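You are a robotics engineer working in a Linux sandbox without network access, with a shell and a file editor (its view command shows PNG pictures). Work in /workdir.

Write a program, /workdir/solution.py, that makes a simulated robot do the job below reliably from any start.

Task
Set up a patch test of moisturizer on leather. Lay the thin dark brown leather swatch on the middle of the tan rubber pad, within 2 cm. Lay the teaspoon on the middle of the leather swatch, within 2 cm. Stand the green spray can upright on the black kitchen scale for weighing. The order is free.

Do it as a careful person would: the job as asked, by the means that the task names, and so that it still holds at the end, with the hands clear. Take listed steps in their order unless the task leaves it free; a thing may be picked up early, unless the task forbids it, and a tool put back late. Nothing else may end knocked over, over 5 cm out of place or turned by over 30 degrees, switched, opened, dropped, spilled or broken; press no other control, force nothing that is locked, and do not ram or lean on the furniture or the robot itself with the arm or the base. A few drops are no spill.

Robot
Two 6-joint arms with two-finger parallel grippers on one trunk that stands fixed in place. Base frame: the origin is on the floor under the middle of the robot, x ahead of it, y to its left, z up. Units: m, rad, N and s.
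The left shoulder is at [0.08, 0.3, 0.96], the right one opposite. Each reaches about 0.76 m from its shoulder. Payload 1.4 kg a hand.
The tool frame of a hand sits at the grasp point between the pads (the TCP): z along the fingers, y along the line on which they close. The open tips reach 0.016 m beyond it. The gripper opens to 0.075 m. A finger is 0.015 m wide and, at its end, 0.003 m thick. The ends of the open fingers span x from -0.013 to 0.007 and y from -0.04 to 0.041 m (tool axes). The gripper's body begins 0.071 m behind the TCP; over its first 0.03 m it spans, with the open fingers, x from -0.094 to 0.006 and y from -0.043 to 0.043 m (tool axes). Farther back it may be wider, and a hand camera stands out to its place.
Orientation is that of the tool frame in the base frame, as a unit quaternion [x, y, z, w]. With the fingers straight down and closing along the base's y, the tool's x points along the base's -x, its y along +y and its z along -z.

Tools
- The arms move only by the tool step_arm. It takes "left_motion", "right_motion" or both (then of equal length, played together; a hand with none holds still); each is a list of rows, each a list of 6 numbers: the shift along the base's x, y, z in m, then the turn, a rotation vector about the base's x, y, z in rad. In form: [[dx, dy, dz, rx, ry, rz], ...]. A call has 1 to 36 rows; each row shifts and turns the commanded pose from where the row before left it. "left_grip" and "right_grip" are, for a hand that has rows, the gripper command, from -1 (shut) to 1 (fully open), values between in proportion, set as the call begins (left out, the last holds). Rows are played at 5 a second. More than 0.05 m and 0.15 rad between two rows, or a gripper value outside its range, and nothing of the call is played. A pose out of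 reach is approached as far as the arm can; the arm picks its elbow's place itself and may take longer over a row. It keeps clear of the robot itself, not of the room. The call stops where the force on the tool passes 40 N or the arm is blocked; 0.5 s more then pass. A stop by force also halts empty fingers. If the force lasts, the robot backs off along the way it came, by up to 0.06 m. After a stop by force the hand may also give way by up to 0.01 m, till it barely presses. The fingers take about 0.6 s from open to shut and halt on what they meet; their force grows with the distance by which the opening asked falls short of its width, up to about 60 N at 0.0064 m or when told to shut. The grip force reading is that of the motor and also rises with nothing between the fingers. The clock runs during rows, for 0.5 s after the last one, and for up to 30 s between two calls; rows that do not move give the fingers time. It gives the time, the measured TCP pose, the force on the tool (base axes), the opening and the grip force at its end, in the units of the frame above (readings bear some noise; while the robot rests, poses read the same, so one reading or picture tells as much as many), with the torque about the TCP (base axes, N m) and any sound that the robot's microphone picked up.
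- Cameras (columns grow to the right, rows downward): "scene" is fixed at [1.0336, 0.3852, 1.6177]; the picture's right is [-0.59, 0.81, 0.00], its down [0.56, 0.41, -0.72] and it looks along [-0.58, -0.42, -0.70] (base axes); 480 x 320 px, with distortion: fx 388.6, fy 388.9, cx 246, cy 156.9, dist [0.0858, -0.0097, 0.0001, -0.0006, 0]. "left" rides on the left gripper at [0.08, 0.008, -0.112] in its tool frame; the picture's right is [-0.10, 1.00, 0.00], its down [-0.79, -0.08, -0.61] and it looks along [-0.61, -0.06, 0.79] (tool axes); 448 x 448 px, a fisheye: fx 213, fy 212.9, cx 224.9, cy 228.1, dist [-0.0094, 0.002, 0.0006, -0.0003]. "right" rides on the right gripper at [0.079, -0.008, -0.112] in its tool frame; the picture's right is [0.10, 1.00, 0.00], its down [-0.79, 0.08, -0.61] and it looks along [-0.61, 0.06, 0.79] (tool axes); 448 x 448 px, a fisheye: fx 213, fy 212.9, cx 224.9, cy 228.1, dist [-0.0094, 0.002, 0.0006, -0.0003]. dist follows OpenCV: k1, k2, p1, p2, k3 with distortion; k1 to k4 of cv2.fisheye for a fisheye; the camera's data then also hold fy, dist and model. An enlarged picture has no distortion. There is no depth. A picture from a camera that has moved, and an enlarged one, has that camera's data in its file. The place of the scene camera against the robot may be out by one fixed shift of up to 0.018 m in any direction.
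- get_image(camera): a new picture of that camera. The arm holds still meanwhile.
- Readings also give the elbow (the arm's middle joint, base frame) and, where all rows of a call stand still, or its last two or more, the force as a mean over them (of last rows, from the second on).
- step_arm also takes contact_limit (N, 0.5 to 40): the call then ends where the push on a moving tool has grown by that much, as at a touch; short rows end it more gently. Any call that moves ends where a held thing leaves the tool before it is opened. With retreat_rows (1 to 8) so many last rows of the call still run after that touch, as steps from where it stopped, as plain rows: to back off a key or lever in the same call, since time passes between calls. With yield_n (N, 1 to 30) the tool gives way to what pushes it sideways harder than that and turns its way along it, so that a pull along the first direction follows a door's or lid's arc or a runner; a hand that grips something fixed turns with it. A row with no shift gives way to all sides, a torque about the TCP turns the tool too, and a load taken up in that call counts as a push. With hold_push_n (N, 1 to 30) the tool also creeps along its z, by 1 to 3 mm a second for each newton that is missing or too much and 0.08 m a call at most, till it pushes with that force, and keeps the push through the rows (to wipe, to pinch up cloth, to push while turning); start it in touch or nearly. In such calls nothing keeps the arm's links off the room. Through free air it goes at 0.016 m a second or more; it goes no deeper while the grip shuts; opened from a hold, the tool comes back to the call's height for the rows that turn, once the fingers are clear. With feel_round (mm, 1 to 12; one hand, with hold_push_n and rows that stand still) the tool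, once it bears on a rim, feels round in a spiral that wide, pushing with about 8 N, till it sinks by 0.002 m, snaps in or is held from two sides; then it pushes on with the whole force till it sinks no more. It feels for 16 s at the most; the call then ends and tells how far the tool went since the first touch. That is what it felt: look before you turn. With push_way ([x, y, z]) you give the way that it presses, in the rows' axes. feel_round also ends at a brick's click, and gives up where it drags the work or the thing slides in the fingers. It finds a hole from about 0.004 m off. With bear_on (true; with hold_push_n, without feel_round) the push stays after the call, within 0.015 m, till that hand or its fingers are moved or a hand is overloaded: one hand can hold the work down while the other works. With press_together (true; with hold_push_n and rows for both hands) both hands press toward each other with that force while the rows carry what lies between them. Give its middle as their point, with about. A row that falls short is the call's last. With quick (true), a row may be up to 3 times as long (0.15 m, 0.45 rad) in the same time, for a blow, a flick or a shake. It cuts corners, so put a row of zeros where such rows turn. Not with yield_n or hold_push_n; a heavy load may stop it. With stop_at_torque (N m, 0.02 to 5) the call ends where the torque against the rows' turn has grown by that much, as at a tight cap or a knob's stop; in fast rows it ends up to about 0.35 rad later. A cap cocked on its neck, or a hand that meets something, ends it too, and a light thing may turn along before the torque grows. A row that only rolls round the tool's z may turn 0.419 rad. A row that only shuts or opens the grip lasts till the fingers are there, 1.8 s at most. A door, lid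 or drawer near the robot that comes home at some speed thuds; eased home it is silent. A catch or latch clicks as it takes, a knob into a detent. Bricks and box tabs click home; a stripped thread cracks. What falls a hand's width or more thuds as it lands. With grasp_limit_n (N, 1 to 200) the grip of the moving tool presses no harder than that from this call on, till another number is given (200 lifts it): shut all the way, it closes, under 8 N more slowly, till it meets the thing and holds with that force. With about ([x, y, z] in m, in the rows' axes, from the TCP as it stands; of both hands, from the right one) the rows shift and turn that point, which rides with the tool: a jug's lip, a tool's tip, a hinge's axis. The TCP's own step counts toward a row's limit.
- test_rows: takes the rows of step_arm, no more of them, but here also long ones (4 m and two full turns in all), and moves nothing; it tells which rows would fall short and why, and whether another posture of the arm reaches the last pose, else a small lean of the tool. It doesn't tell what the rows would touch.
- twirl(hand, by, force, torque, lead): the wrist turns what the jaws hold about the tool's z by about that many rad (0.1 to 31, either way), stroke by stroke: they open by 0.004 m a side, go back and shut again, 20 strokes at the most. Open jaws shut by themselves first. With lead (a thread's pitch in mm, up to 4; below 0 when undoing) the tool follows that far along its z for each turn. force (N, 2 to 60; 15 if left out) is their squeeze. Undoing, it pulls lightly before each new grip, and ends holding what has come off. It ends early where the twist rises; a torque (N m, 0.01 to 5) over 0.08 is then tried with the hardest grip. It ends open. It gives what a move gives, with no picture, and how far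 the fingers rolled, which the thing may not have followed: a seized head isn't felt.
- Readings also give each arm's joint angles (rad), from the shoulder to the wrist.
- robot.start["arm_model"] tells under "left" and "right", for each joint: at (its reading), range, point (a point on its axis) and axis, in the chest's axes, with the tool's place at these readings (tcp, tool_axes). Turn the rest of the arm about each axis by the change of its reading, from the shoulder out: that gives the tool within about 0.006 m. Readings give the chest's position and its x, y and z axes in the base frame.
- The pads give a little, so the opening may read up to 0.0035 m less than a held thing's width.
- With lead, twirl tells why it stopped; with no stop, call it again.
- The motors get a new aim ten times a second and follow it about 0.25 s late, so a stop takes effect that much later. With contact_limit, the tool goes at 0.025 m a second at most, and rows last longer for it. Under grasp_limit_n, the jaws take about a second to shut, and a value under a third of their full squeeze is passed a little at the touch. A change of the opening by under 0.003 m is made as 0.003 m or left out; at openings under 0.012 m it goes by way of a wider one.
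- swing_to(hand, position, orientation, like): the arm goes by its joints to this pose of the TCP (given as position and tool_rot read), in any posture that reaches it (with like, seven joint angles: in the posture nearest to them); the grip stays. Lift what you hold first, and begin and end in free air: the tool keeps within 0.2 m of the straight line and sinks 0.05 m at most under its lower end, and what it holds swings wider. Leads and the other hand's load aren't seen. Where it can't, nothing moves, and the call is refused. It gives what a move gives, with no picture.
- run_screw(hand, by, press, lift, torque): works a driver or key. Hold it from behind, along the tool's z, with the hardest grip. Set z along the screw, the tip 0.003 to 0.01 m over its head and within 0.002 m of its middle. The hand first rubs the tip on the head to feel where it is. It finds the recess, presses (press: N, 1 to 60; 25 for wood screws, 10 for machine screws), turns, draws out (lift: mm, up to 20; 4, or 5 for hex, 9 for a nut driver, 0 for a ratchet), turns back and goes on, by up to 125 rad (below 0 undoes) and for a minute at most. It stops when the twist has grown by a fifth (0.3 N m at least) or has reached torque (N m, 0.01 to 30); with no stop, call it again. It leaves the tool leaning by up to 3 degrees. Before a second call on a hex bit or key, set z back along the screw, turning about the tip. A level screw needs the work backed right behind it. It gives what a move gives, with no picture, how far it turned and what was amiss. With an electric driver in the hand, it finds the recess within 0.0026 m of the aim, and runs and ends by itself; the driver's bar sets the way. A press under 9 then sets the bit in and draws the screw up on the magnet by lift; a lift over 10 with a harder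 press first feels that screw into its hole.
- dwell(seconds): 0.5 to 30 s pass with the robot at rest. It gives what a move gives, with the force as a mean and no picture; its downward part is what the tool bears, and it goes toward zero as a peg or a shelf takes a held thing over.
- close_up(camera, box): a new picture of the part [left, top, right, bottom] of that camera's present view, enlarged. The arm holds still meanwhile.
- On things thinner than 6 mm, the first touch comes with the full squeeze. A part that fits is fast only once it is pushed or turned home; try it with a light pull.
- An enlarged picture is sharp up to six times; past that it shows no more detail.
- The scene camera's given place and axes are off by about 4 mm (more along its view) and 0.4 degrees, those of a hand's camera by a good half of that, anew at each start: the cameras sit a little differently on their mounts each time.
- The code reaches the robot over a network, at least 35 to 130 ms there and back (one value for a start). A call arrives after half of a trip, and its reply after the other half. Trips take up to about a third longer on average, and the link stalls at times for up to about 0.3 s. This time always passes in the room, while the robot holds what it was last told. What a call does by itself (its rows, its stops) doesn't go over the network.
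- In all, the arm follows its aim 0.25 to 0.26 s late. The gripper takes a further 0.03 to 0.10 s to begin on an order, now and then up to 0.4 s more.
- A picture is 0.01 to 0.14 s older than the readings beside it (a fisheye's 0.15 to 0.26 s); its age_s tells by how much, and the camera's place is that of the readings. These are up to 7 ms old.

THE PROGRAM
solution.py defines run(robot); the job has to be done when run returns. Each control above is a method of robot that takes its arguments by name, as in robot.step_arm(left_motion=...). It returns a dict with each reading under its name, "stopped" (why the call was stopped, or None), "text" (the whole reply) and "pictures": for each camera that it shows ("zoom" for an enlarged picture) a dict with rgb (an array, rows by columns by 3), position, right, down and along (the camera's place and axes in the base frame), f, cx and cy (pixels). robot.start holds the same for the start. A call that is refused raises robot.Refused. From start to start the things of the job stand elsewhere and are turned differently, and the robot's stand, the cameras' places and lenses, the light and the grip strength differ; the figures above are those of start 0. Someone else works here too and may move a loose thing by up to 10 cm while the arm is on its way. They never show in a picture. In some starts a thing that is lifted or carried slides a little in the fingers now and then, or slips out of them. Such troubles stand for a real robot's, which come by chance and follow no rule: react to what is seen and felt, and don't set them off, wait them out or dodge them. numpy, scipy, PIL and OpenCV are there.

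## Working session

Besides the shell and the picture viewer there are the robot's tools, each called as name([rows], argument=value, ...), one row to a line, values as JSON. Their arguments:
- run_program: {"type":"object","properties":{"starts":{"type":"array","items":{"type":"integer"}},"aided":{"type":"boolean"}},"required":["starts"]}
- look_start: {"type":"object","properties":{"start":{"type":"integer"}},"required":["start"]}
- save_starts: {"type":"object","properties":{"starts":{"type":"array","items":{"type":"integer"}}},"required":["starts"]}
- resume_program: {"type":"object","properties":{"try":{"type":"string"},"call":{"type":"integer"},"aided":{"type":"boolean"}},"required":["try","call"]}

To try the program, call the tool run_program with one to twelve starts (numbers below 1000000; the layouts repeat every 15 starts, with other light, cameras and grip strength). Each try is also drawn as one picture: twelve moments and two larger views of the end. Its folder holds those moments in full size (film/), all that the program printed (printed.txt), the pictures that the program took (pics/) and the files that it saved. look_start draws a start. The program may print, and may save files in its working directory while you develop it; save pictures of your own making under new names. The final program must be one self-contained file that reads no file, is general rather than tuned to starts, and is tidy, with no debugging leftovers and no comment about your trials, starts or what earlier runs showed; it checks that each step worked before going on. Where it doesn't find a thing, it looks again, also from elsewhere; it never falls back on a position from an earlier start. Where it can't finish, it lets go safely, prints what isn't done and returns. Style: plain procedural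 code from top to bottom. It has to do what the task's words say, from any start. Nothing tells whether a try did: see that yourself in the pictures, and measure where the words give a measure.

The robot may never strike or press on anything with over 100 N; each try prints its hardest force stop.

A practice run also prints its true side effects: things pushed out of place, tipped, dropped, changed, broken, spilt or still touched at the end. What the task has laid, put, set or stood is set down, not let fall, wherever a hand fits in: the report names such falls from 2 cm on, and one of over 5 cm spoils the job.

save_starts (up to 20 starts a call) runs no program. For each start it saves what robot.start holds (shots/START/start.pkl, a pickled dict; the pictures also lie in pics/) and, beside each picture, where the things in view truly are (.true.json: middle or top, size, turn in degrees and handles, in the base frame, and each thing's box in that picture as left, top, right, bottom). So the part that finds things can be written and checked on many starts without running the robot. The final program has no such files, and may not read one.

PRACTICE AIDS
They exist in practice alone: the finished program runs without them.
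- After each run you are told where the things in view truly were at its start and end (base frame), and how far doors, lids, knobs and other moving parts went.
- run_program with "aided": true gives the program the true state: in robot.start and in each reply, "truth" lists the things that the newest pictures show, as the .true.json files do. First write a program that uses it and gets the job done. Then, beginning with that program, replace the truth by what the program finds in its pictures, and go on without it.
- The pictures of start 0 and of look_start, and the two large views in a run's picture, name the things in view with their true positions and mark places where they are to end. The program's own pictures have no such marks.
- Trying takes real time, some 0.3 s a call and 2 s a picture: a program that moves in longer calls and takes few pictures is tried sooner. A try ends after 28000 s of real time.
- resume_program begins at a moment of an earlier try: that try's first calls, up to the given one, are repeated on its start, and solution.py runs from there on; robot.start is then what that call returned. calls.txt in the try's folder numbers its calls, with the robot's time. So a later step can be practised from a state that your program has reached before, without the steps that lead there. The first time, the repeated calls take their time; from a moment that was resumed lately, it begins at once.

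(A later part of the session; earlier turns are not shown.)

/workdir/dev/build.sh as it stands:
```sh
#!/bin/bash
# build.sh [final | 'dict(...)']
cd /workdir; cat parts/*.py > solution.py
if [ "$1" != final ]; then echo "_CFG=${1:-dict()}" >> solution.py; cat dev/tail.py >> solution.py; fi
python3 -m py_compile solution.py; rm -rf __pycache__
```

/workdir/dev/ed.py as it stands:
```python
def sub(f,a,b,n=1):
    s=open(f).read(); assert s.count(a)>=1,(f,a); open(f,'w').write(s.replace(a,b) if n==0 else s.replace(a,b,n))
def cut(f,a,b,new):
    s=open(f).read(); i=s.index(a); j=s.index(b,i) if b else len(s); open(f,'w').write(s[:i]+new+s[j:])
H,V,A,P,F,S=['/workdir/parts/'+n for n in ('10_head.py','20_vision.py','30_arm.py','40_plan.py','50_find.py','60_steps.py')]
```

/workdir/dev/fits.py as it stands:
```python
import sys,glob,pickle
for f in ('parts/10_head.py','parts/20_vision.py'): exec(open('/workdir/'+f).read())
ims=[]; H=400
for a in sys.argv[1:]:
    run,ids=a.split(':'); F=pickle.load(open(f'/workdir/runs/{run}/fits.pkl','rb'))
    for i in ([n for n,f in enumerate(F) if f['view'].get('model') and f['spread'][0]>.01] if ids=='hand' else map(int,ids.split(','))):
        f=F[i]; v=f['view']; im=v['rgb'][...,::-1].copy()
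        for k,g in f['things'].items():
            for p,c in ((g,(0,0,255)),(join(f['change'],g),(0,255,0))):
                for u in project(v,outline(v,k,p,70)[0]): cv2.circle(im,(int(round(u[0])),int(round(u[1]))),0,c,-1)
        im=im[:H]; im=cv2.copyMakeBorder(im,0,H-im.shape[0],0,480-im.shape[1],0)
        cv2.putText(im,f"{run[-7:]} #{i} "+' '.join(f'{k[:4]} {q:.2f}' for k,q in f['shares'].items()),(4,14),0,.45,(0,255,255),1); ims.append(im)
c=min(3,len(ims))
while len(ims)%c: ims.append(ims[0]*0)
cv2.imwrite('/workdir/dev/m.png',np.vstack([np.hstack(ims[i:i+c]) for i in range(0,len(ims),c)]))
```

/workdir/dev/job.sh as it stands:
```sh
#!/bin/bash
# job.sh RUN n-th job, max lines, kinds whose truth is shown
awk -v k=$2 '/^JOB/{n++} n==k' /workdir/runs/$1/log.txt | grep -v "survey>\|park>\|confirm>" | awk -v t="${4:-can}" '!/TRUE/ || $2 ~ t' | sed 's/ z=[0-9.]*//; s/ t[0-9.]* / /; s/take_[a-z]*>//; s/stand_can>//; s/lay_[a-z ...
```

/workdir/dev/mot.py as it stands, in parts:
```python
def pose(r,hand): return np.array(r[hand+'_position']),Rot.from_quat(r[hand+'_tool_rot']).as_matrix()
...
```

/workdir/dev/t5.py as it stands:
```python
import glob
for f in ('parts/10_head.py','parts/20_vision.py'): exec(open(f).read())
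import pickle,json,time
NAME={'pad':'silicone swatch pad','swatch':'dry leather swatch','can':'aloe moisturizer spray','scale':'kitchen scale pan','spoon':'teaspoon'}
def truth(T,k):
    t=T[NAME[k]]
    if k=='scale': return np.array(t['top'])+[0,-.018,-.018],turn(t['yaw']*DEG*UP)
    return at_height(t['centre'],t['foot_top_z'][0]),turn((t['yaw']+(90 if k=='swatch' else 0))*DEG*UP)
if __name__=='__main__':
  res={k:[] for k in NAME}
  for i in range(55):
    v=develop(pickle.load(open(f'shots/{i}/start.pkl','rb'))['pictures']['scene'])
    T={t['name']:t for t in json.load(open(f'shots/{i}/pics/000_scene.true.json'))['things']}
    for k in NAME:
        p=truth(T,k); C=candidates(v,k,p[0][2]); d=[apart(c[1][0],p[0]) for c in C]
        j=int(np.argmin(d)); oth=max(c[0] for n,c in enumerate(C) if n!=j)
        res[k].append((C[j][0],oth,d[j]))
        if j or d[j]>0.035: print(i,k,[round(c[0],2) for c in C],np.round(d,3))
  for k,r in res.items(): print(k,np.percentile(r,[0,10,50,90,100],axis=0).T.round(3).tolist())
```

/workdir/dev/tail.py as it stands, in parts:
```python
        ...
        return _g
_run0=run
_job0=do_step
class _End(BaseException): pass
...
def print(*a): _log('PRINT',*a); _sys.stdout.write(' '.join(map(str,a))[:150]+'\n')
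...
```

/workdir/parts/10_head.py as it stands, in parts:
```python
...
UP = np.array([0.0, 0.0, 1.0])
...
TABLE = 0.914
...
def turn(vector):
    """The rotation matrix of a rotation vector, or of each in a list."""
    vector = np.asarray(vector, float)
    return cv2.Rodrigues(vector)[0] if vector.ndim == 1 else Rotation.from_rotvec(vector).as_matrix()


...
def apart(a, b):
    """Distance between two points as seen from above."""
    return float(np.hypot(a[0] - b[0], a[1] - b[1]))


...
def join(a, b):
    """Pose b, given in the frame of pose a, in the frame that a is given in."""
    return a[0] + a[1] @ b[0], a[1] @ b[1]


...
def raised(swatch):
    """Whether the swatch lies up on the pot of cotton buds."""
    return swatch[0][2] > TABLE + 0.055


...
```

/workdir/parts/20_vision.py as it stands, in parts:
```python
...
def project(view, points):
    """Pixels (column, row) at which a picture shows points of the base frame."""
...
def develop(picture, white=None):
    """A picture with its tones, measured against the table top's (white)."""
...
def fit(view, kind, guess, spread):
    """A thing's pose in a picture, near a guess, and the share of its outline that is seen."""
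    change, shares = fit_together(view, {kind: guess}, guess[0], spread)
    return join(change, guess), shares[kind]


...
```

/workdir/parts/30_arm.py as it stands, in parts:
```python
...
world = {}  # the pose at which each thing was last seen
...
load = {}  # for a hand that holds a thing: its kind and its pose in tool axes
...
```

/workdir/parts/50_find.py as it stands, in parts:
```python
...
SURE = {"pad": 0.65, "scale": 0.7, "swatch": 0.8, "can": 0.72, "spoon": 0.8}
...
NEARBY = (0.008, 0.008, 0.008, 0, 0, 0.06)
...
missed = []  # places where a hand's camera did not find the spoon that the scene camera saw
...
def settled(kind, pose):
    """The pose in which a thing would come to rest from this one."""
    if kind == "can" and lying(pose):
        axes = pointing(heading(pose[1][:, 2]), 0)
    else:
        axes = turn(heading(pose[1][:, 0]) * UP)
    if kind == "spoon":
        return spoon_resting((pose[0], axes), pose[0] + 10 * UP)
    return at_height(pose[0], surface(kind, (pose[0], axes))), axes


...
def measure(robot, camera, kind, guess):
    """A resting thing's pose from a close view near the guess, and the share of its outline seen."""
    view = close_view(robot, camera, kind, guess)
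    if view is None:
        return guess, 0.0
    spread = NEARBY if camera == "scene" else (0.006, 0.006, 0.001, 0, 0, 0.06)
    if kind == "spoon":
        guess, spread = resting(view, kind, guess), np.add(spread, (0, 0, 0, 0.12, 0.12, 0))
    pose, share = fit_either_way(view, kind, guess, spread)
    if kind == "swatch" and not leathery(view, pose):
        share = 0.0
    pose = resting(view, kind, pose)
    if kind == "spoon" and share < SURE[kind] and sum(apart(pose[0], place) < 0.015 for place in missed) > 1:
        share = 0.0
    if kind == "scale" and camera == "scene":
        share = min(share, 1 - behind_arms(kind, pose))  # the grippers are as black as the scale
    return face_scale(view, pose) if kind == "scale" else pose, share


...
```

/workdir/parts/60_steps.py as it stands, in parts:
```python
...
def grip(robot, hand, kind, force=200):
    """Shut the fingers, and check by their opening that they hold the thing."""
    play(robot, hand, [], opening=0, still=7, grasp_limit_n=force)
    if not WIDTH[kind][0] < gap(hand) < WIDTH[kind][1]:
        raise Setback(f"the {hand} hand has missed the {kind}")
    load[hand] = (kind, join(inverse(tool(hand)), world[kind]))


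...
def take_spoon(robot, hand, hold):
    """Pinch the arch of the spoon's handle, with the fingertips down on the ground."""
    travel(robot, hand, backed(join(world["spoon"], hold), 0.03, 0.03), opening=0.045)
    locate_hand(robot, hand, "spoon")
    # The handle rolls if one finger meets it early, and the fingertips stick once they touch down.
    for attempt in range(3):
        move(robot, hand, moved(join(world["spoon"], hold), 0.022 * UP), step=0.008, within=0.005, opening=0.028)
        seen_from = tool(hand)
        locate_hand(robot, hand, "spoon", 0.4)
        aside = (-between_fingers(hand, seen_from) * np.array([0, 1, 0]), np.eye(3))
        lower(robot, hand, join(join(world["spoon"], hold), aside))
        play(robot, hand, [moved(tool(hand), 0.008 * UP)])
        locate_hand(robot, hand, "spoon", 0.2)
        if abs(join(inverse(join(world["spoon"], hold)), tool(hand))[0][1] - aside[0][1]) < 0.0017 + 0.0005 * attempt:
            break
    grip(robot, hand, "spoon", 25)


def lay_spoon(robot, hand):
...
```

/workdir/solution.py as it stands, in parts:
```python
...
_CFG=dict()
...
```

```bash
cd /workdir && python3 - <<'E'
import sys; sys.path.insert(0,'dev')
from ed import *
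sub(F,'''    if kind == "spoon" and share < SURE[kind] and sum(apart(pose[0], place) < 0.015 for place in missed) > 1:
        share = 0.0
''','''    if kind == "spoon":
        share -= 0.2 * min(sum(apart(pose[0], place) < 0.015 for place in missed), 2)
''')
sub(S,'''    grip(robot, hand, "spoon", 25)
''','''    grip(robot, hand, "spoon", 25)
    missed.clear()
''')
E
dev/build.sh; rm -rf dev/__pycache__
```

```text
(no output)
```

run_program(starts=[532,205], aided=true)

```text
start 532: the program ran to its end; ended at 229 s after 171 calls; force stops 0; side effects: none; picture: runs/037_start532/film.png
truly, at the start (base frame, m): dry leather swatch middle [0.61, -0.27, 1.01], turned -90.0 degrees; silicone swatch pad middle [0.549, -0.07, 0.92], turned 80.0 degrees; teaspoon middle [0.561, 0.15, 0.921], turned 0.0 degrees; aloe moisturizer spray middle [0.612, -0.43, 1.009], turned 142.0 degrees; kitchen scale pan top [0.83, -0.186, 0.932], turned 0.0 degrees; cotton bud pot middle [0.61, -0.27, 0.961], turned -90.0 degrees; aloe spray collar middle [0.612, -0.43, 1.111], turned to 0.0 degrees (shut 0.0, open 35.0); aloe spray button middle [0.612, -0.43, 1.126], slid to -0.0 (shut 0.0, open 0.004); kitchen scale middle [0.83, -0.204, 0.923], turned 0.0 degrees
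truly, at the end (base frame, m): dry leather swatch middle [0.55, -0.066, 0.927], turned -81.0 degrees; silicone swatch pad middle [0.549, -0.07, 0.92], turned 80.0 degrees; teaspoon middle [0.556, -0.074, 0.935], turned -30.0 degrees; aloe moisturizer spray middle [0.788, -0.186, 1.027], turned 152.0 degrees; kitchen scale pan top [0.83, -0.186, 0.932], turned 0.0 degrees; cotton bud pot middle [0.61, -0.27, 0.962], turned -90.0 degrees
truly, parts that move: aloe spray collar turns from 0 (shut) to 35 (open) degrees: 0 at the start, 0 to 0 on the way, 0 at the end; aloe spray button slides from 0 (shut) to 4 (open) mm: -0 at the start, -0 to -0 on the way, -0 at the end; kitchen scale tare button slides from 0 (shut) to 2 (open) mm: -0 at the start, -0 to -0 on the way, -0 at the end
the can has slid down in the fingers

start 205: the program ran to its end; ended at 155 s after 121 calls; force stops 0; side effects: none; picture: runs/037_start205/film.png
truly, at the start (base frame, m): dry leather swatch middle [0.61, -0.07, 1.01], turned -90.0 degrees; silicone swatch pad middle [0.528, 0.122, 0.92], turned 93.0 degrees; teaspoon middle [0.522, 0.234, 0.921], turned 0.0 degrees; aloe moisturizer spray middle [0.688, -0.257, 1.009], turned 15.0 degrees; kitchen scale pan top [0.764, -0.032, 0.932], turned 0.0 degrees; cotton bud pot middle [0.61, -0.07, 0.961], turned -90.0 degrees; aloe spray collar middle [0.688, -0.257, 1.111], turned to 0.0 degrees (shut 0.0, open 35.0); aloe spray button middle [0.688, -0.257, 1.126], slid to -0.0 (shut 0.0, open 0.004); kitchen scale middle [0.764, -0.05, 0.923], turned 0.0 degrees
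truly, at the end (base frame, m): dry leather swatch middle [0.527, 0.128, 0.927], turned -81.0 degrees; silicone swatch pad middle [0.528, 0.122, 0.92], turned 93.0 degrees; teaspoon middle [0.528, 0.125, 0.935], turned -2.0 degrees; aloe moisturizer spray middle [0.745, -0.063, 1.027], turned 53.0 degrees; kitchen scale pan top [0.764, -0.032, 0.932], turned 0.0 degrees; cotton bud pot middle [0.61, -0.07, 0.962], turned -90.0 degrees
truly, parts that move: aloe spray collar turns from 0 (shut) to 35 (open) degrees: 0 at the start, 0 to 0 on the way, 0 at the end; aloe spray button slides from 0 (shut) to 4 (open) mm: -0 at the start, -0 to -0 on the way, -0 at the end; kitchen scale tare button slides from 0 (shut) to 2 (open) mm: -0 at the start, -0 to -0 on the way, -0 at the end
```

resume_program(try="036_start532", call=207, aided=true)

```text
start 532: the program ran to its end; ended at 1061 s after 487 calls; force stops 0; side effects: teaspoon was dropped, not set down; teaspoon was let fall 5 cm into its place; picture: runs/038_start532/film.png
truly, at the start (base frame, m): dry leather swatch middle [0.61, -0.27, 1.01], turned -90.0 degrees; silicone swatch pad middle [0.549, -0.07, 0.92], turned 80.0 degrees; teaspoon middle [0.561, 0.15, 0.921], turned 0.0 degrees; aloe moisturizer spray middle [0.612, -0.43, 1.009], turned 142.0 degrees; kitchen scale pan top [0.83, -0.186, 0.932], turned 0.0 degrees; cotton bud pot middle [0.61, -0.27, 0.961], turned -90.0 degrees; aloe spray collar middle [0.612, -0.43, 1.111], turned to 0.0 degrees (shut 0.0, open 35.0); aloe spray button middle [0.612, -0.43, 1.126], slid to -0.0 (shut 0.0, open 0.004); kitchen scale middle [0.83, -0.204, 0.923], turned 0.0 degrees
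truly, at the end (base frame, m): dry leather swatch middle [0.55, -0.066, 0.927], turned -81.0 degrees; silicone swatch pad middle [0.549, -0.07, 0.92], turned 80.0 degrees; teaspoon middle [0.504, 0.053, 0.921], turned -20.0 degrees; aloe moisturizer spray middle [0.792, -0.185, 1.027], turned 159.0 degrees; kitchen scale pan top [0.83, -0.186, 0.932], turned 0.0 degrees; cotton bud pot middle [0.61, -0.27, 0.962], turned -90.0 degrees
truly, parts that move: aloe spray collar turns from 0 (shut) to 35 (open) degrees: 0 at the start, 0 to 0 on the way, 0 at the end; aloe spray button slides from 0 (shut) to 4 (open) mm: -0 at the start, -0 to -0 on the way, -0 at the end
the left hand does not see the swatch where it should be
the left hand does not see the swatch where it should be
the left hand does not see the swatch where it should be
the left hand does not see the swatch where it should be
the left hand does not see the swatch where it should be
the left hand does not see the swatch where it should be
the left hand does not see the swatch where it should be
the left hand does not see the swatch where it should be
the left hand does not see the swatch where it should be
the left hand does not see the swatch where it should be
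Not done: the swatch on the pad, the spoon on the swatch
```

```bash
cd /workdir && head -50 runs/038_start532/log.txt | grep -v TRUE | cut -c1-190
```

```text
c1 t297.3 clear_arms>park>travel l n15 d=[-182 342 12] p=[302 351 1091] z=1.0907 F=[2.5, -1.2, 2.2] gap=0.024/0.1 
  fit#0 zoom find>measure>fit_either_way pad=0.97 at [522 -73 899] d=[-8 -11 -12] rot=[ 0.   0.  -1.5]
  fit#1 zoom find>measure>fit_either_way scale=0.87 at [805 -208 897] d=[-5 -17 -15] rot=[0.  0.  0.4]
  fit#2 zoom find>measure>fit_either_way swatch=0.81 at [589 54 1022] d=[6 3 11] rot=[ 0.   0.  -7.3]
  fit#3 zoom find>measure>fit_either_way swatch=0.86 at [586 62 1016] d=[-3 8 -6] rot=[0.  0.  0.1]
  fit#4 zoom find>measure>fit_either_way can=0.79 at [772 -181 924] d=[1 8 6] rot=[ 0.   0.  -1.1]
  fit#5 zoom find>measure>fit_either_way can=0.81 at [775 -170 930] d=[-1 -1 -2] rot=[ 0.   0.  -0.8]
  fit#6 zoom find>measure>fit_either_way spoon=0.70 at [486 62 912] d=[-4 -2 -2] rot=[-8.9  4.9  5.2]
  fit#7 zoom find>measure>fit_either_way spoon=0.74 at [493 57 908] d=[8 -5 -4] rot=[  6.6 -11.2  -0.2]
  fit#8 zoom find>measure>fit_either_way spoon=0.80 at [575 21 912] d=[-5 5 -2] rot=[ 6.8 -6.8 -1.8]
  fit#9 zoom find>measure>fit_either_way spoon=0.24 at [578 12 920] d=[3 -9 8] rot=[-7.3 -0.2  0.5]
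  fit#10 zoom find>measure>fit_either_way spoon=0.57 at [839 -285 925] d=[4 -1 1] rot=[-7.3 -3.4 -0.8]
  fit#11 zoom find>measure>fit_either_way spoon=0.35 at [837 -284 922] d=[-1 1 -3] rot=[14.3  4.6 -0.3]
  fit#12 zoom find>measure>fit_either_way spoon=0.30 at [475 -54 924] d=[4 -0 -2] rot=[-5.7  8.  -1.2]
  fit#13 zoom find>measure>fit_either_way spoon=0.28 at [479 -57 925] d=[4 -4 1] rot=[ 6.7 -3.   1.3]
  fit#14 zoom find>measure>fit_either_way spoon=0.28 at [475 -50 924] d=[-2 2 -2] rot=[-1.4 -2.  -0.3]
  fit#15 zoom find>measure>fit_either_way spoon=0.32 at [481 -58 929] d=[6 -7 4] rot=[4.4 8.2 5. ]
  fit#16 zoom find>measure>fit_either_way spoon=0.34 at [637 -62 925] d=[3 -7 4] rot=[ 5.3 -4.1 -0.2]
  fit#17 zoom find>measure>fit_either_way spoon=0.25 at [638 -68 930] d=[1 -6 5] rot=[ 3.9 -5.2  4.1]
  fit#18 zoom find>measure>fit_either_way spoon=0.78 at [574 24 915] d=[-13 8 1] rot=[ 7.1 -9.7 -3.3]
  fit#19 zoom find>measure>fit_either_way spoon=0.36 at [574 25 917] d=[-1 2 2] rot=[14.1  0.6 -1.2]
  fit#20 zoom find>measure>fit_either_way spoon=0.78 at [576 21 913] d=[2 -2 -1] rot=[-0.3 -0.6  1.6]
  fit#21 zoom find>measure>fit_either_way spoon=0.31 at [573 20 915] d=[-2 -1 2] rot=[ 4.4 -3.  -1.7]
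  fit#22 zoom find>measure>fit_either_way spoon=0.35 at [638 -60 927] d=[2 -7 6] rot=[ 6.3 -0.6 -0.9]
  fit#23 zoom find>measure>fit_either_way spoon=0.16 at [638 -64 931] d=[0 -5 5] rot=[ 7.2 -6.4  2.5]
  fit#24 zoom find>measure>fit_either_way spoon=0.20 at [441 362 916] d=[-3 -0 2] rot=[-2.5  1.5 -1.8]
  fit#25 zoom find>measure>fit_either_way spoon=0.25 at [437 362 919] d=[-4 -1 3] rot=[  3.6 -11.8   0. ]
  fit#26 zoom find>measure>fit_either_way spoon=0.30 at [434 352 914] d=[1 -7 -0] rot=[ 5.2 -4.4 -3.7]
  fit#27 zoom find>measure>fit_either_way spoon=0.18 at [434 352 914] d=[-1 0 0] rot=[ 2.9  7.7 -0.1]
  fit#28 zoom find>measure>fit_either_way spoon=0.20 at [439 368 914] d=[-6 6 0] rot=[-1.4  3.3 -2.4]
  fit#29 zoom find>measure>fit_either_way spoon=0.29 at [435 363 922] d=[-4 -5 7] rot=[2.7 5.2 2.2]
  fit#30 zoom find>measure>fit_either_way spoon=0.26 at [433 363 909] d=[4 5 -5] rot=[7.3 9.3 3.8]
  fit#31 zoom find>measure>fit_either_way spoon=0.44 at [441 354 908] d=[8 -9 -1] rot=[ -3.2 -18.3   0. ]
  fit#32 zoom find>measure>fit_either_way spoon=0.76 at [575 21 913] d=[1 0 -1] rot=[ 7.2 -8.3 -0.3]
  fit#33 zoom find>measure>fit_either_way spoon=0.23 at [578 13 919] d=[2 -8 7] rot=[-1.8 -3.8  0.4]
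  fit#34 zoom find>measure>fit_either_way spoon=0.71 at [485 63 913] d=[-7 -1 -1] rot=[-4.1  9.4  4.4]
  fit#35 zoom find>measure>fit_either_way spoon=0.68 at [485 64 911] d=[1 1 -1] rot=[ 7.1 -0.6 -1.7]
  fit#36 zoom find>measure>fit_either_way spoon=0.82 at [577 23 915] d=[-6 5 1] rot=[ 6.4 -6.3 -1.9]
  fit#37 zoom find>measure>fit_either_way spoon=0.29 at [575 21 917] d=[-2 -2 3] rot=[ -0.8 -11.2  -0.8]
JOB swatch {'pad': '[532 -57 914]', 'scale': '[811 -187 914]', 'swatch': '[581 54 1009]', 'pot': '[581 54 914]', 'can': '[776 -167 932]', 'spoon': '[576 22 914]'}
c29 t338.1 take_swatch>travel l n29 d=[180 -217 -31] p=[482 133 1056] z=1.0557 F=[4.0, 0.8, -0.2] gap=0.0/0.0 
  fit#38 zoom confirm>measure>fit_either_way swatch=0.84 at [583 58 1012] d=[2 3 3] rot=[0. 0. 0.]
  fit#39 zoom confirm>measure>fit_either_way swatch=0.85 at [580 53 1007] d=[-3 -4 -4] rot=[ 0.   0.  -0.5]
  fit#40 hand take_swatch>locate_hand pad=0.70 scale=0.68 swatch=0.19 can=0.61 spoon=0.00 at [437 221 1064] d=[22 -30 1] rot=[ 2.6 -1.7 -1.3]
```

```bash
cd /workdir && python3 dev/fits.py 038_start532:3,39 036_start532:102 && grep "fit#10[0-4] " runs/036_start532/log.txt | cut -c1-150; python3 -c "
import pickle;F=pickle.load(open('runs/038_start532/fits.pkl','rb'));print(F[3]['view']['position'],F[3]['view']['f'])"
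```

```text
  fit#100 zoom find>measure>fit_either_way pad=0.97 at [522 -72 900] d=[-10 -15 -14] rot=[0. 0. 0.]
  fit#101 zoom find>measure>fit_either_way scale=0.87 at [805 -208 898] d=[-6 -21 -16] rot=[ 0.   0.  -0.1]
  fit#102 zoom find>measure>fit_either_way swatch=0.98 at [528 -61 918] d=[-5 -9 -8] rot=[ 0.   0.  -0.1]
  fit#103 zoom find>measure>fit_either_way swatch=0.92 at [528 -61 917] d=[-0 -1 -1] rot=[0.  0.  0.1]
  fit#104 zoom find>measure>fit_either_way can=0.86 at [775 -170 930] d=[-1 -3 -2] rot=[0.  0.  0.3]
[1.1043 0.8649 1.7446] 2390.3
```

View /workdir/dev/m.png

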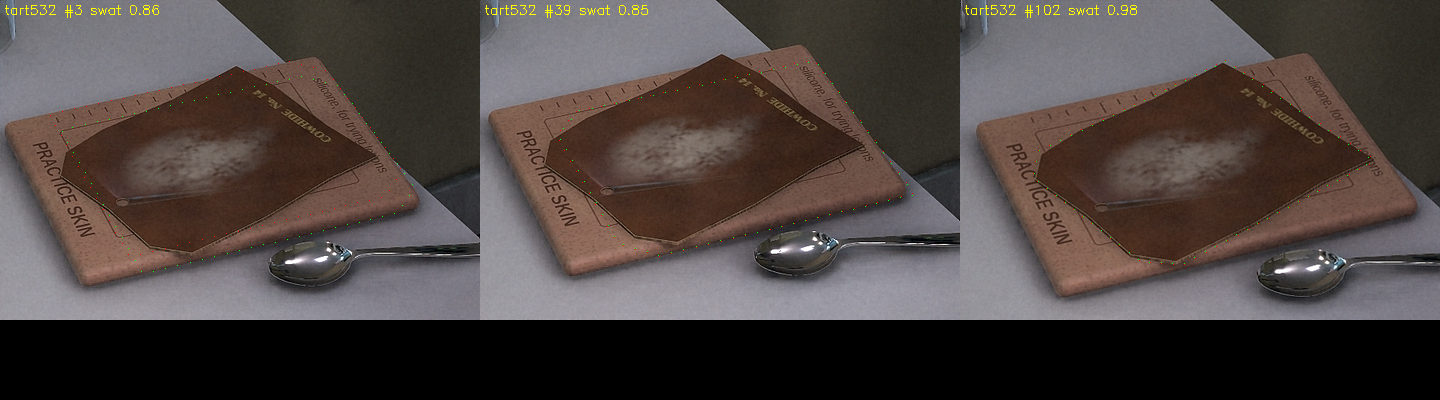

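```bash
cd /workdir && python3 - <<'E'
s=open('dev/tail.py').read()
s=s.replace("_run0=run\n","""_begin0=begin
def begin(robot):
    _begin0(robot)
    if 'pot' in _CFG: world['pot']=(np.array([*_CFG['pot'],TABLE]),np.eye(3))
_run0=run
""")
open('dev/tail.py','w').write(s)
E
dev/build.sh "dict(pot=(0.594,-0.253))"
```

```text
(no output)
```

resume_program(try="036_start532", call=207, aided=true)

```text
start 532: the program ran to its end; ended at 1101 s after 587 calls; force stops 0; side effects: teaspoon was dropped, not set down; teaspoon was let fall 5 cm into its place; picture: runs/039_start532/film.png
truly, at the start (base frame, m): dry leather swatch middle [0.61, -0.27, 1.01], turned -90.0 degrees; silicone swatch pad middle [0.549, -0.07, 0.92], turned 80.0 degrees; teaspoon middle [0.561, 0.15, 0.921], turned 0.0 degrees; aloe moisturizer spray middle [0.612, -0.43, 1.009], turned 142.0 degrees; kitchen scale pan top [0.83, -0.186, 0.932], turned 0.0 degrees; cotton bud pot middle [0.61, -0.27, 0.961], turned -90.0 degrees; aloe spray collar middle [0.612, -0.43, 1.111], turned to 0.0 degrees (shut 0.0, open 35.0); aloe spray button middle [0.612, -0.43, 1.126], slid to -0.0 (shut 0.0, open 0.004); kitchen scale middle [0.83, -0.204, 0.923], turned 0.0 degrees
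truly, at the end (base frame, m): dry leather swatch middle [0.559, -0.069, 0.927], turned -81.0 degrees; silicone swatch pad middle [0.549, -0.07, 0.92], turned 80.0 degrees; teaspoon middle [0.504, 0.053, 0.921], turned -20.0 degrees; aloe moisturizer spray middle [0.792, -0.185, 1.027], turned 159.0 degrees; kitchen scale pan top [0.83, -0.186, 0.932], turned 0.0 degrees; cotton bud pot middle [0.61, -0.27, 0.962], turned -90.0 degrees
truly, parts that move: aloe spray collar turns from 0 (shut) to 35 (open) degrees: 0 at the start, 0 to 0 on the way, 0 at the end; aloe spray button slides from 0 (shut) to 4 (open) mm: -0 at the start, -0 to -0 on the way, -0 at the end; kitchen scale tare button slides from 0 (shut) to 2 (open) mm: -0 at the start, -0 to -0 on the way, -0 at the end
the left hand does not see the spoon where it should be
the right hand does not see the spoon where it should be
no way to take the spoon to the swatch
no way to take the spoon to the swatch
no way to take the spoon to the swatch
no way to take the spoon to the swatch
no way to take the spoon to the swatch
no way to take the spoon to the swatch
no way to take the spoon to the swatch
no way to take the spoon to the swatch
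Not done: the spoon on the swatch
```

```bash
cd /workdir && grep -n "^JOB\|PRINT" runs/039_start532/log.txt | sed "s/'pad.*'swatch/'swatch/; s/'pot.*'spoon/'spoon/" | cut -c1-150 | head -14; dev/job.sh 039_start532 2 40 spoon 150;  awk '/^JOB/{n++} n==1' runs/039_start532/log.txt | grep "zoom.*spoon" | cut -c1-130 | sed 's/find>measure>fit_either_way//' | head -40
```

```text
20:JOB swatch {'spoon': '[579 22 914]'}
104:JOB swatch {'spoon': '[578 22 914]'}
198:JOB swatch {'spoon': '[575 22 914]'}
268:JOB spoon {'spoon': '[576 22 914]'}
273:PRINT the left hand does not see the spoon where it should be
328:JOB spoon {'spoon': '[498 62 914]'}
333:PRINT the right hand does not see the spoon where it should be
390:JOB spoon {'spoon': '[823 -287 924]'}
391:PRINT no way to take the spoon to the swatch
443:JOB spoon {'spoon': '[829 -286 924]'}
444:PRINT no way to take the spoon to the swatch
498:JOB spoon {'spoon': '[835 -286 924]'}
499:PRINT no way to take the spoon to the swatch
557:JOB spoon {'spoon': '[824 -286 924]'}
JOB swatch {'pot': '[594 -253 914]', 'pad': '[532 -57 914]', 'scale': '[811 -187 914]', 'swatch': '[516 -29 926]', 'can': '[776 -167 932]', 'spoon': '
c71 slide_swatch>travel r n14 d=[191 317 -90] p=[479 -22 1000] F=[-6.5, -3.3, -3.6] gap=0.0/43.0 
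c72 slide_swatch>travel>move r n2 d=[6 2 -2] p=[484 -18 997] F=[-5.9, -2.3, -3.9] gap=0.0/42.8 
  fit#69 hand slide_swatch>locate_hand pad=0.98 scale=0.62 swatch=0.35 can=0.71 spoon=0.28 at [391 -86 1050] d=[8 8 -3] rot=[-0.2 -3.3  0.9]
  fit#70 hand slide_swatch>locate_hand swatch=0.53 at [521 -27 926] d=[-9 -7 -4] rot=[-0.1 -0.   0.4]
c74 slide_swatch>move r n6 d=[14 8 -35] p=[499 -12 969] F=[-0.9, -1.1, 0.6] gap=0.0/43.1 
c75 slide_swatch>move r n2 d=[-2 0 -5] p=[498 -12 957] F=[2.3, -0.3, 1.7] gap=0.0/43.5 
c76 slide_swatch>move r n2 d=[-1 0 6] p=[496 -12 957] F=[-1.2, -1.7, -2.3] gap=0.0/42.8 
c77 slide_swatch>lower r n2 d=[0 0 -4] p=[497 -11 958] F=[4.6, 2.5, 2.1] gap=0.0/42.8 
c78 slide_swatch>lower r n2 d=[-0 -0 -4] p=[497 -11 953] F=[5.0, 2.8, 3.9] gap=0.0/43.1 
c79 slide_swatch>lower r n2 d=[-0 -1 -4] p=[497 -11 953] F=[5.0, 3.2, 2.2] gap=0.0/43.2 
c80 slide_swatch>lower r n2 d=[-0 -0 -4] p=[497 -11 953] F=[4.8, 3.5, 4.2] gap=0.0/42.7 
c81 slide_swatch>lower r n2 d=[-0 -1 -4] p=[497 -11 953] F=[2.8, 2.7, 4.7] gap=0.0/42.9 
c82 slide_swatch>lower r n2 d=[-0 -0 -4] p=[497 -11 952] F=[3.7, 1.3, 4.8] gap=0.0/43.4 
c83 slide_swatch>lower r n2 d=[-1 -1 -4] p=[498 -11 952] F=[3.7, 2.2, 5.2] gap=0.0/43.8 
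c84 slide_swatch>lower r n2 d=[-1 -1 -4] p=[498 -11 952] F=[4.7, 2.4, 6.9] gap=0.0/42.8 
c85 slide_swatch>lower r n2 d=[-1 -1 -4] p=[498 -11 951] F=[3.2, 2.3, 7.2] gap=0.0/42.6 
c86 slide_swatch>lower r n2 d=[-1 -0 -4] p=[498 -11 951] F=[1.0, 1.8, 8.8] gap=0.0/43.3 
c87 slide_swatch r n4 d=[0 0 -25] p=[498 -11 950] F=[-1.7, -1.1, 14.2] gap=0.0/42.9 
c88 slide_swatch r n6 d=[14 -26 0] p=[502 -16 949] F=[-6.0, 0.2, 11.2] gap=0.0/42.3 
c89 slide_swatch r n7 d=[13 -27 0] p=[520 -31 949] F=[-7.5, 0.5, 8.0] gap=0.0/43.0 
c90 slide_swatch r n6 d=[4 -25 0] p=[534 -51 949] F=[0.4, 4.8, 8.8] gap=0.0/42.6 
c91 slide_swatch r n3 d=[-7 -9 0] p=[536 -59 949] F=[1.8, 5.7, 8.3] gap=0.0/43.1 
c92 slide_swatch r n4 d=[13 39 0] p=[537 -53 949] F=[-9.0, -4.8, 10.1] gap=0.0/43.0 
c93 slide_swatch>move r n4 d=[0 0 35] p=[533 -58 951] F=[-7.8, -2.9, 0.0] gap=0.0/43.0 
c94 slide_swatch>move r n4 d=[3 5 32] p=[533 -59 962] F=[-8.2, -3.6, -3.1] gap=0.0/43.0 
c95 slide_swatch>move r n3 d=[4 6 22] p=[535 -55 977] F=[-0.1, 0.1, -1.5] gap=0.0/43.4 
  fit#71 zoom find>measure>fit_either_way pad=0.93 at [523 -72 901] d=[-9 -15 -13] rot=[0. 0. 0.]
  fit#72 zoom find>measure>fit_either_way scale=0.86 at [805 -208 897] d=[-6 -21 -17] rot=[ 0.   0.  -0.1]
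  fit#73 zoom find>measure>fit_either_way swatch=0.80 at [519 -24 931] d=[3 5 5] rot=[ 0.   0.  -0.2]
  fit#74 zoom find>measure>fit_either_way swatch=0.79 at [523 -19 936] d=[4 5 5] rot=[0.  0.  0.5]
  fit#75 zoom find>measure>fit_either_way swatch=0.61 at [557 30 995] d=[3 -9 -5] rot=[ 0.   0.  -5.3]
  fit#76 zoom find>measure>fit_either_way swatch=0.67 at [554 31 996] d=[-2 0 1] rot=[ 0.   0.  -4.2]
  fit#77 zoom find>measure>fit_either_way swatch=0.73 at [498 -41 925] d=[-2 13 3] rot=[ 0.   0.  -0.1]
  fit#78 zoom find>measure>fit_either_way swatch=0.77 at [504 -33 933] d=[6 8 8] rot=[ 0.   0.  -0.3]
  fit#79 zoom find>measure>fit_either_way swatch=0.68 at [602 29 1001] d=[8 3 -7] rot=[ 0.   0.  -1.9]
  fit#80 zoom find>measure>fit_either_way swatch=0.63 at [603 30 1002] d=[0 0 1] rot=[ 0.  0. -1.]
  fit#81 zoom find>measure>fit_either_way swatch=0.98 at [538 -75 916] d=[-13 -16 -6] rot=[ 0.   0.  -0.1]
  fit#82 zoom find>measure>fit_either_way swatch=0.81 at [537 -77 915] d=[-1 -2 -2] rot=[ 0.   0.  -0.8]
  fit#83 zoom find>measure>fit_either_way can=0.84 at [775 -169 931] d=[-1 -2 -1] rot=[ 0.   0.  -0.4]
  fit#19 zoom  spoon=0.80 at [580 25 917] d=[1 3 -2] rot=[10.7  2.1  0.8]
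  fit#20 zoom  spoon=0.38 at [571 27 919] d=[-9 2 2] rot=[ 7.5 -4.3 -1.3]
  fit#21 zoom  spoon=0.81 at [577 23 914] d=[-3 2 0] rot=[ 7.3 -7.7 -1.5]
  fit#22 zoom  spoon=0.36 at [570 25 917] d=[-7 2 3] rot=[  5.  -10.   -3.5]
  fit#23 zoom  spoon=0.76 at [485 61 912] d=[-10 -0 -2] rot=[-8.2  7.9  7.7]
  fit#24 zoom  spoon=0.71 at [492 57 908] d=[7 -4 -4] rot=[ 7.8 -7.7  1.1]
  fit#25 zoom  spoon=0.74 at [486 61 912] d=[-4 -3 -2] rot=[-9.4  4.4  5.9]
  fit#26 zoom  spoon=0.72 at [491 58 909] d=[6 -3 -3] rot=[  6.  -12.1  -0.1]
  fit#27 zoom  spoon=0.82 at [575 20 912] d=[-5 4 -2] rot=[ 6.3 -6.6 -2.2]
  fit#28 zoom  spoon=0.39 at [565 23 914] d=[-10 2 2] rot=[  5.3 -11.2  -1.1]
  fit#29 zoom  spoon=0.33 at [481 -60 929] d=[-0 -2 2] rot=[ 8.8 -1.6  0.7]
  fit#30 zoom  spoon=0.28 at [482 -58 925] d=[1 2 -4] rot=[ 6.3  5.  -4.5]
  fit#31 zoom  spoon=0.68 at [828 -273 933] d=[-5 -0 1] rot=[-6.5  3.6  2.8]
  fit#32 zoom  spoon=0.53 at [839 -276 933] d=[11 -2 -1] rot=[ 9.5 -6.2 -2.1]
  fit#33 zoom  spoon=0.56 at [986 -289 922] d=[-6 -6 8] rot=[20.3 11.9  2.4]
  fit#34 zoom  spoon=0.22 at [988 -289 922] d=[2 -0 -1] rot=[9.9 5.2 6.3]
  fit#35 zoom  spoon=0.59 at [985 -303 915] d=[1 -1 1] rot=[15.9 -6.8  2.3]
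  fit#36 zoom  spoon=0.19 at [993 -299 907] d=[7 5 -8] rot=[ 5.8  2.4 -1.6]
  fit#37 zoom  spoon=0.81 at [577 22 914] d=[-3 1 0] rot=[ 6.4 -7.3 -1.4]
  fit#38 zoom  spoon=0.37 at [570 24 916] d=[-7 2 2] rot=[  3.2 -10.5  -2.6]
  fit#39 zoom  spoon=0.40 at [635 -64 921] d=[0 -7 7] rot=[-3.2 -0.6 -3.1]
  fit#40 zoom  spoon=0.14 at [625 -65 926] d=[-11 -0 5] rot=[ 8.6 -5.  -2.5]
  fit#41 zoom  spoon=0.17 at [441 361 917] d=[-4 -2 3] rot=[-0.4  5.3 -3. ]
  fit#42 zoom  spoon=0.28 at [440 351 924] d=[-1 -10 7] rot=[ 5.1 -3.   2.3]
  fit#43 zoom  spoon=0.28 at [436 344 910] d=[4 -1 -4] rot=[7.8 5.9 2.8]
  fit#44 zoom  spoon=0.24 at [437 340 915] d=[0 -4 4] rot=[-4.8 10.5  0. ]
  fit#45 zoom  spoon=0.28 at [426 413 935] d=[-18 -10 21] rot=[  3.6 -10.4  -1.2]
  fit#46 zoom  spoon=0.34 at [417 409 942] d=[-10 -4 8] rot=[  8.9 -12.3  -3.2]
  fit#47 zoom  spoon=0.31 at [392 388 916] d=[-1 -6 2] rot=[ 1.3 -6.5 -6.4]
  fit#48 zoom  spoon=0.35 at [385 380 927] d=[-7 -7 11] rot=[-8.6 -7.1  0.7]
  fit#49 zoom  spoon=0.81 at [577 22 914] d=[-1 2 0] rot=[ 5.5 -5.3 -2.4]
  fit#50 zoom  spoon=0.32 at [571 24 917] d=[-6 1 2] rot=[ 2.7 -8.2 -2.4]
  fit#51 zoom  spoon=0.71 at [485 63 913] d=[-7 -1 -1] rot=[-6.7 10.3  4.9]
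  fit#52 zoom  spoon=0.72 at [496 55 908] d=[12 -7 -4] rot=[ 9.2 -4.7  1.9]
  fit#53 zoom  spoon=0.80 at [577 22 914] d=[-0 1 -0] rot=[ 6.5 -6.3 -2. ]
  fit#54 zoom  spoon=0.21 at [580 13 921] d=[2 -9 7] rot=[-5.9 -0.1  0.8]
  fit#55 zoom  spoon=0.37 at [637 -61 923] d=[1 -4 2] rot=[ 4.1 -4.3  0.6]
  fit#56 zoom  spoon=0.12 at [627 -63 929] d=[-11 -1 6] rot=[ 7.8 -7.1 -3.1]
  fit#57 zoom  spoon=0.79 at [573 22 914] d=[-4 1 -0] rot=[ 6.3 -9.7  0.8]
  fit#58 zoom  spoon=0.20 at [579 13 921] d=[6 -9 7] rot=[-6.2 -4.1 -1.3]
```

```bash
cd /workdir && sed -n 2,19p runs/039_start532/log.txt | grep "swatch=" | cut -c1-130; sed -n 328,333p runs/039_start532/log.txt | cut -c1-170; n=$(sed -n 328,333p runs/039_start532/log.txt | grep -o "fit#[0-9]*" | head -1 | cut -c5-); python3 dev/fits.py 039_start532:52,31,73,77,$n,$((n+2))
```

```text
  fit#2 zoom find>measure>fit_either_way swatch=0.81 at [579 52 1006] d=[-4 2 -4] rot=[ 0.   0.  -7.9]
  fit#3 zoom find>measure>fit_either_way swatch=0.83 at [579 53 1007] d=[0 1 1] rot=[0.  0.  0.3]
  fit#4 zoom find>measure>fit_either_way swatch=0.81 at [512 -32 922] d=[-5 8 0] rot=[0.  0.  0.1]
  fit#5 zoom find>measure>fit_either_way swatch=0.83 at [511 -33 921] d=[-1 -1 -1] rot=[ 0.   0.  -0.6]
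JOB spoon {'pot': '[594 -253 914]', 'pad': '[532 -57 914]', 'scale': '[811 -187 914]', 'swatch': '[542 -54 926]', 'can': '[776 -167 932]', 'spoon': '[498 62 914]'}
c232 t663.9 take_spoon>travel r n16 d=[185 405 -94] p=[466 59 981] z=0.9822 F=[-4.9, -5.8, -2.4] gap=0.0453/0.1 
  fit#239 hand take_spoon>locate_hand pad=0.82 scale=0.33 swatch=0.63 can=0.30 spoon=0.15 at [363 108 1030] d=[18 -2 8] rot=[-0.1 -0.2 -0.1]
  fit#240 hand take_spoon>locate_hand spoon=0.11 at [519 59 924] d=[2 -0 1] rot=[ 0.   0.  -0.3]
  fit#241 hand take_spoon>locate_hand spoon=0.10 at [524 61 927] d=[5 2 3] rot=[3.7 5.3 3.2]
PRINT the right hand does not see the spoon where it should be
```

View /workdir/dev/m.png

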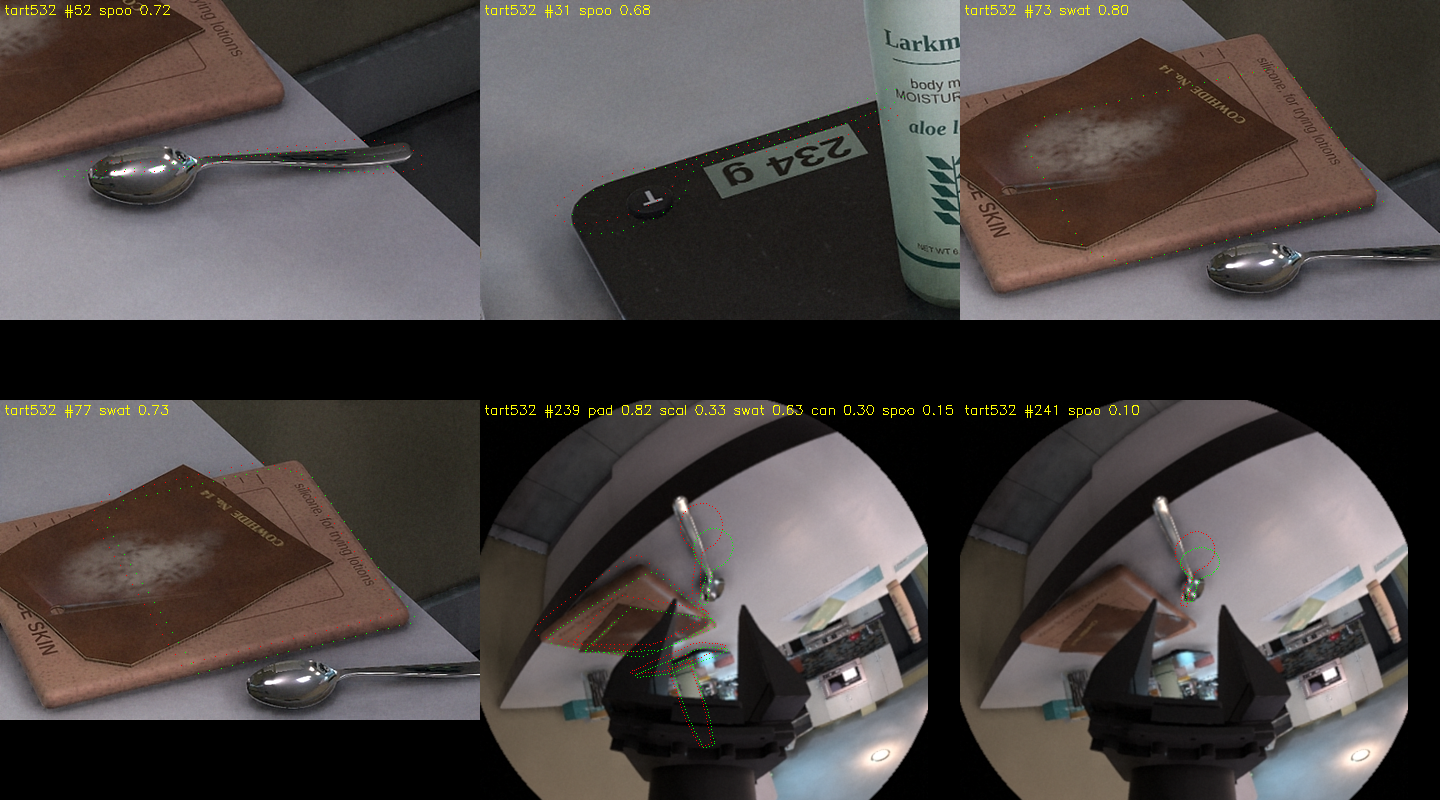

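```bash
cd /workdir && cat dev/t42.py; ls runs/036_start532/pics | head -30; ls runs/*/fits.pkl | wc -l; du -shc runs/*/fits.pkl | tail -1; ls -d runs/*/pics | wc -l; cat runs/036_start532/pics/$(ls runs/036_start532/pics | grep scene.json | head -2 | tail -1) | head -c 700
```

```text
# offline: first-guess ranking for the flat things and the can from the start picture
import os; os.environ['OMP_NUM_THREADS']='1'; os.environ['OPENBLAS_NUM_THREADS']='1'
import sys,glob,pickle,json,time
for f in sorted(glob.glob('/workdir/parts/*.py')): exec(open(f).read())
exec(open('dev/t5.py').read().split("import pickle,json,time")[1].split("if __name__")[0])
cv2.setNumThreads(1)
from multiprocessing import Pool
def close_view(robot,camera,kind,pose,margin=0): 
    w=latest[camera]
    return w if in_picture(w,project(w,SHAPE[kind]@pose[1].T+pose[0])).mean()>=0.4 else None
def one(i):
    st=pickle.load(open(f'shots/{i}/start.pkl','rb')); reading.update(st); v=develop(st['pictures']['scene']); latest['scene']=v
    bias.update({h:(np.zeros(3),np.eye(3)) for h in BASE}); world.clear(); table['edge']=table_edge(v)
    T={t['name']:t for t in json.load(open(f'shots/{i}/pics/000_scene.true.json'))['things']}
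    out={}
    for k in sys.argv[1].split(','):
        p=find(None,'scene',k); t=truth(T,k)
        if p is None: out[k]=(9,0,0,behind_arms(k,t)); continue
        note(k,p); dy=(heading(p[1][:,0])-heading(t[1][:,0]))/DEG
        out[k]=(apart(p[0],t[0]),0 if k=='can' else (dy+180)%360-180 if k=='scale' else (dy+90)%180-90,measure(None,'scene',k,p)[1],behind_arms(k,t))
    return i,out,v['position']
if __name__=='__main__':
    ids=sorted(int(os.path.basename(d)) for d in glob.glob('shots/*'))
    if len(sys.argv)>2: ids=[i for i in ids if i>=int(sys.argv[2])]
    with Pool() as P: R=P.map(one,ids)
    for k in sys.argv[1].split(','):
        print(k,np.percentile([np.abs(o[k]) for i,o,p in R],[0,5,50,95,100],axis=0).T.round(3).tolist())
        for i,o,p in R:
            if o[k][0]>0.032 or abs(o[k][1])>8 or o[k][2]<0.55: print('  ',i,i%15,p.round(2),np.round(o[k],3))
000_left.json
000_left.png
000_right.json
000_right.png
000_scene.json
000_scene.png
006_scene.json
006_scene.png
007_zoom.json
007_zoom.png
008_zoom.json
008_zoom.png
009_zoom.json
009_zoom.png
010_zoom.json
010_zoom.png
012_zoom.json
012_zoom.png
013_zoom.json
013_zoom.png
016_zoom.json
016_zoom.png
017_left.json
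017_left.png
019_zoom.json
019_zoom.png
023_zoom.json
023_zoom.png
032_zoom.json
032_zoom.png
140
3.7G	total
28
{"position": [1.1043, 0.8649, 1.7446], "right": [-0.8618, 0.5072, 0.0], "down": [0.27, 0.4587, -0.8466], "along": [-0.4294, -0.7296, -0.5323], "f": 427.6, "cx": 246.0, "cy": 156.9, "fy": 428.0, "dist": [0.0858, -0.0097, 0.0001, -0.0006, 0], "model": "radial", "age_s": 0.052}
```

```bash
cd /workdir && cat > dev/t44.py <<'E'
# swatch dataset: true fits and false fits along the pad's edges
import os; os.environ['OMP_NUM_THREADS']='1'; os.environ['OPENBLAS_NUM_THREADS']='1'
import sys,glob,pickle
for f in sorted(glob.glob('/workdir/parts/*.py')): exec(open(f).read())
cv2.setNumThreads(1)
from multiprocessing import Pool
def one(d):
    try: F=pickle.load(open(d+'/fits.pkl','rb'))
    except Exception: return []
    out=[]; pad=None; n={'pot':0,'pad':0,'conf':0}; lastpad=None
    for i,f in enumerate(F):
        if 'things' not in f or f['view'].get('model') or len(f['things'])!=1: continue
        k=list(f['things'])[0]; p=join(f['change'],f['things'][k])
        if k=='pad' and f['shares'][k]>0.6: pad=(f['view'],p)
        if k=='swatch' and 'measure' in f['who'] and i+1<len(F) and list(F[i+1]['things'])==['swatch'] and F[i+1]['view']['rgb'] is f['view']['rgb']:
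            g=max((f,F[i+1]),key=lambda x:x['shares'][k]); p=join(g['change'],g['things'][k]); s=g['shares'][k]
            t='conf' if 'confirm' in f['who'] else 'pot' if raised(p) else 'pad'
            if t=='pad' and pad and s>0.8: lastpad=(f['view'],p,s,i,pad)
            if n[t]<(3 if t=='conf' else 1): n[t]+=1; out.append((d[5:],i,t,f['view'],p,s))
    if lastpad:
        v,p,s,i,(pv,pp)=lastpad; out.append((d[5:],i,'last',v,p,s)); V=develop(pv,pv['white'])
        for yaw in (0,np.pi/2):
            hx,hy=(0.074,0.06) if yaw==0 else (0.06,0.074)
            for sx,sy in ((1,1),(1,-1)) if yaw==0 else ((1,1),(1,-1),(-1,1),(-1,-1)):
                g=join(pp,(np.array([sx*(0.075-hx),sy*(0.1-hy),0.012]),turn(yaw*UP)))
                q,s2=fit(V,'swatch',g,NEARBY)
                if np.linalg.norm(project(V,q[0])-project(V,p[0]))>25: out.append((d[5:],i,'false',pv,q,s2))
    return out
if __name__=='__main__':
    ds={}
    for d in sorted(glob.glob('runs/*')):
        if os.path.exists(d+'/fits.pkl') and d[5:8] not in('038','039'): ds[d.split('start')[1]]=d
    with Pool() as P: R=sum(P.map(one,list(ds.values())),[])
    pickle.dump(R,open('dev/swset.pkl','wb')); print(len(ds),len(R))
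E
time python3 dev/t44.py
```

```text
101 944
real	1m6.173s
user	1m52.401s
sys	0m11.134s
```

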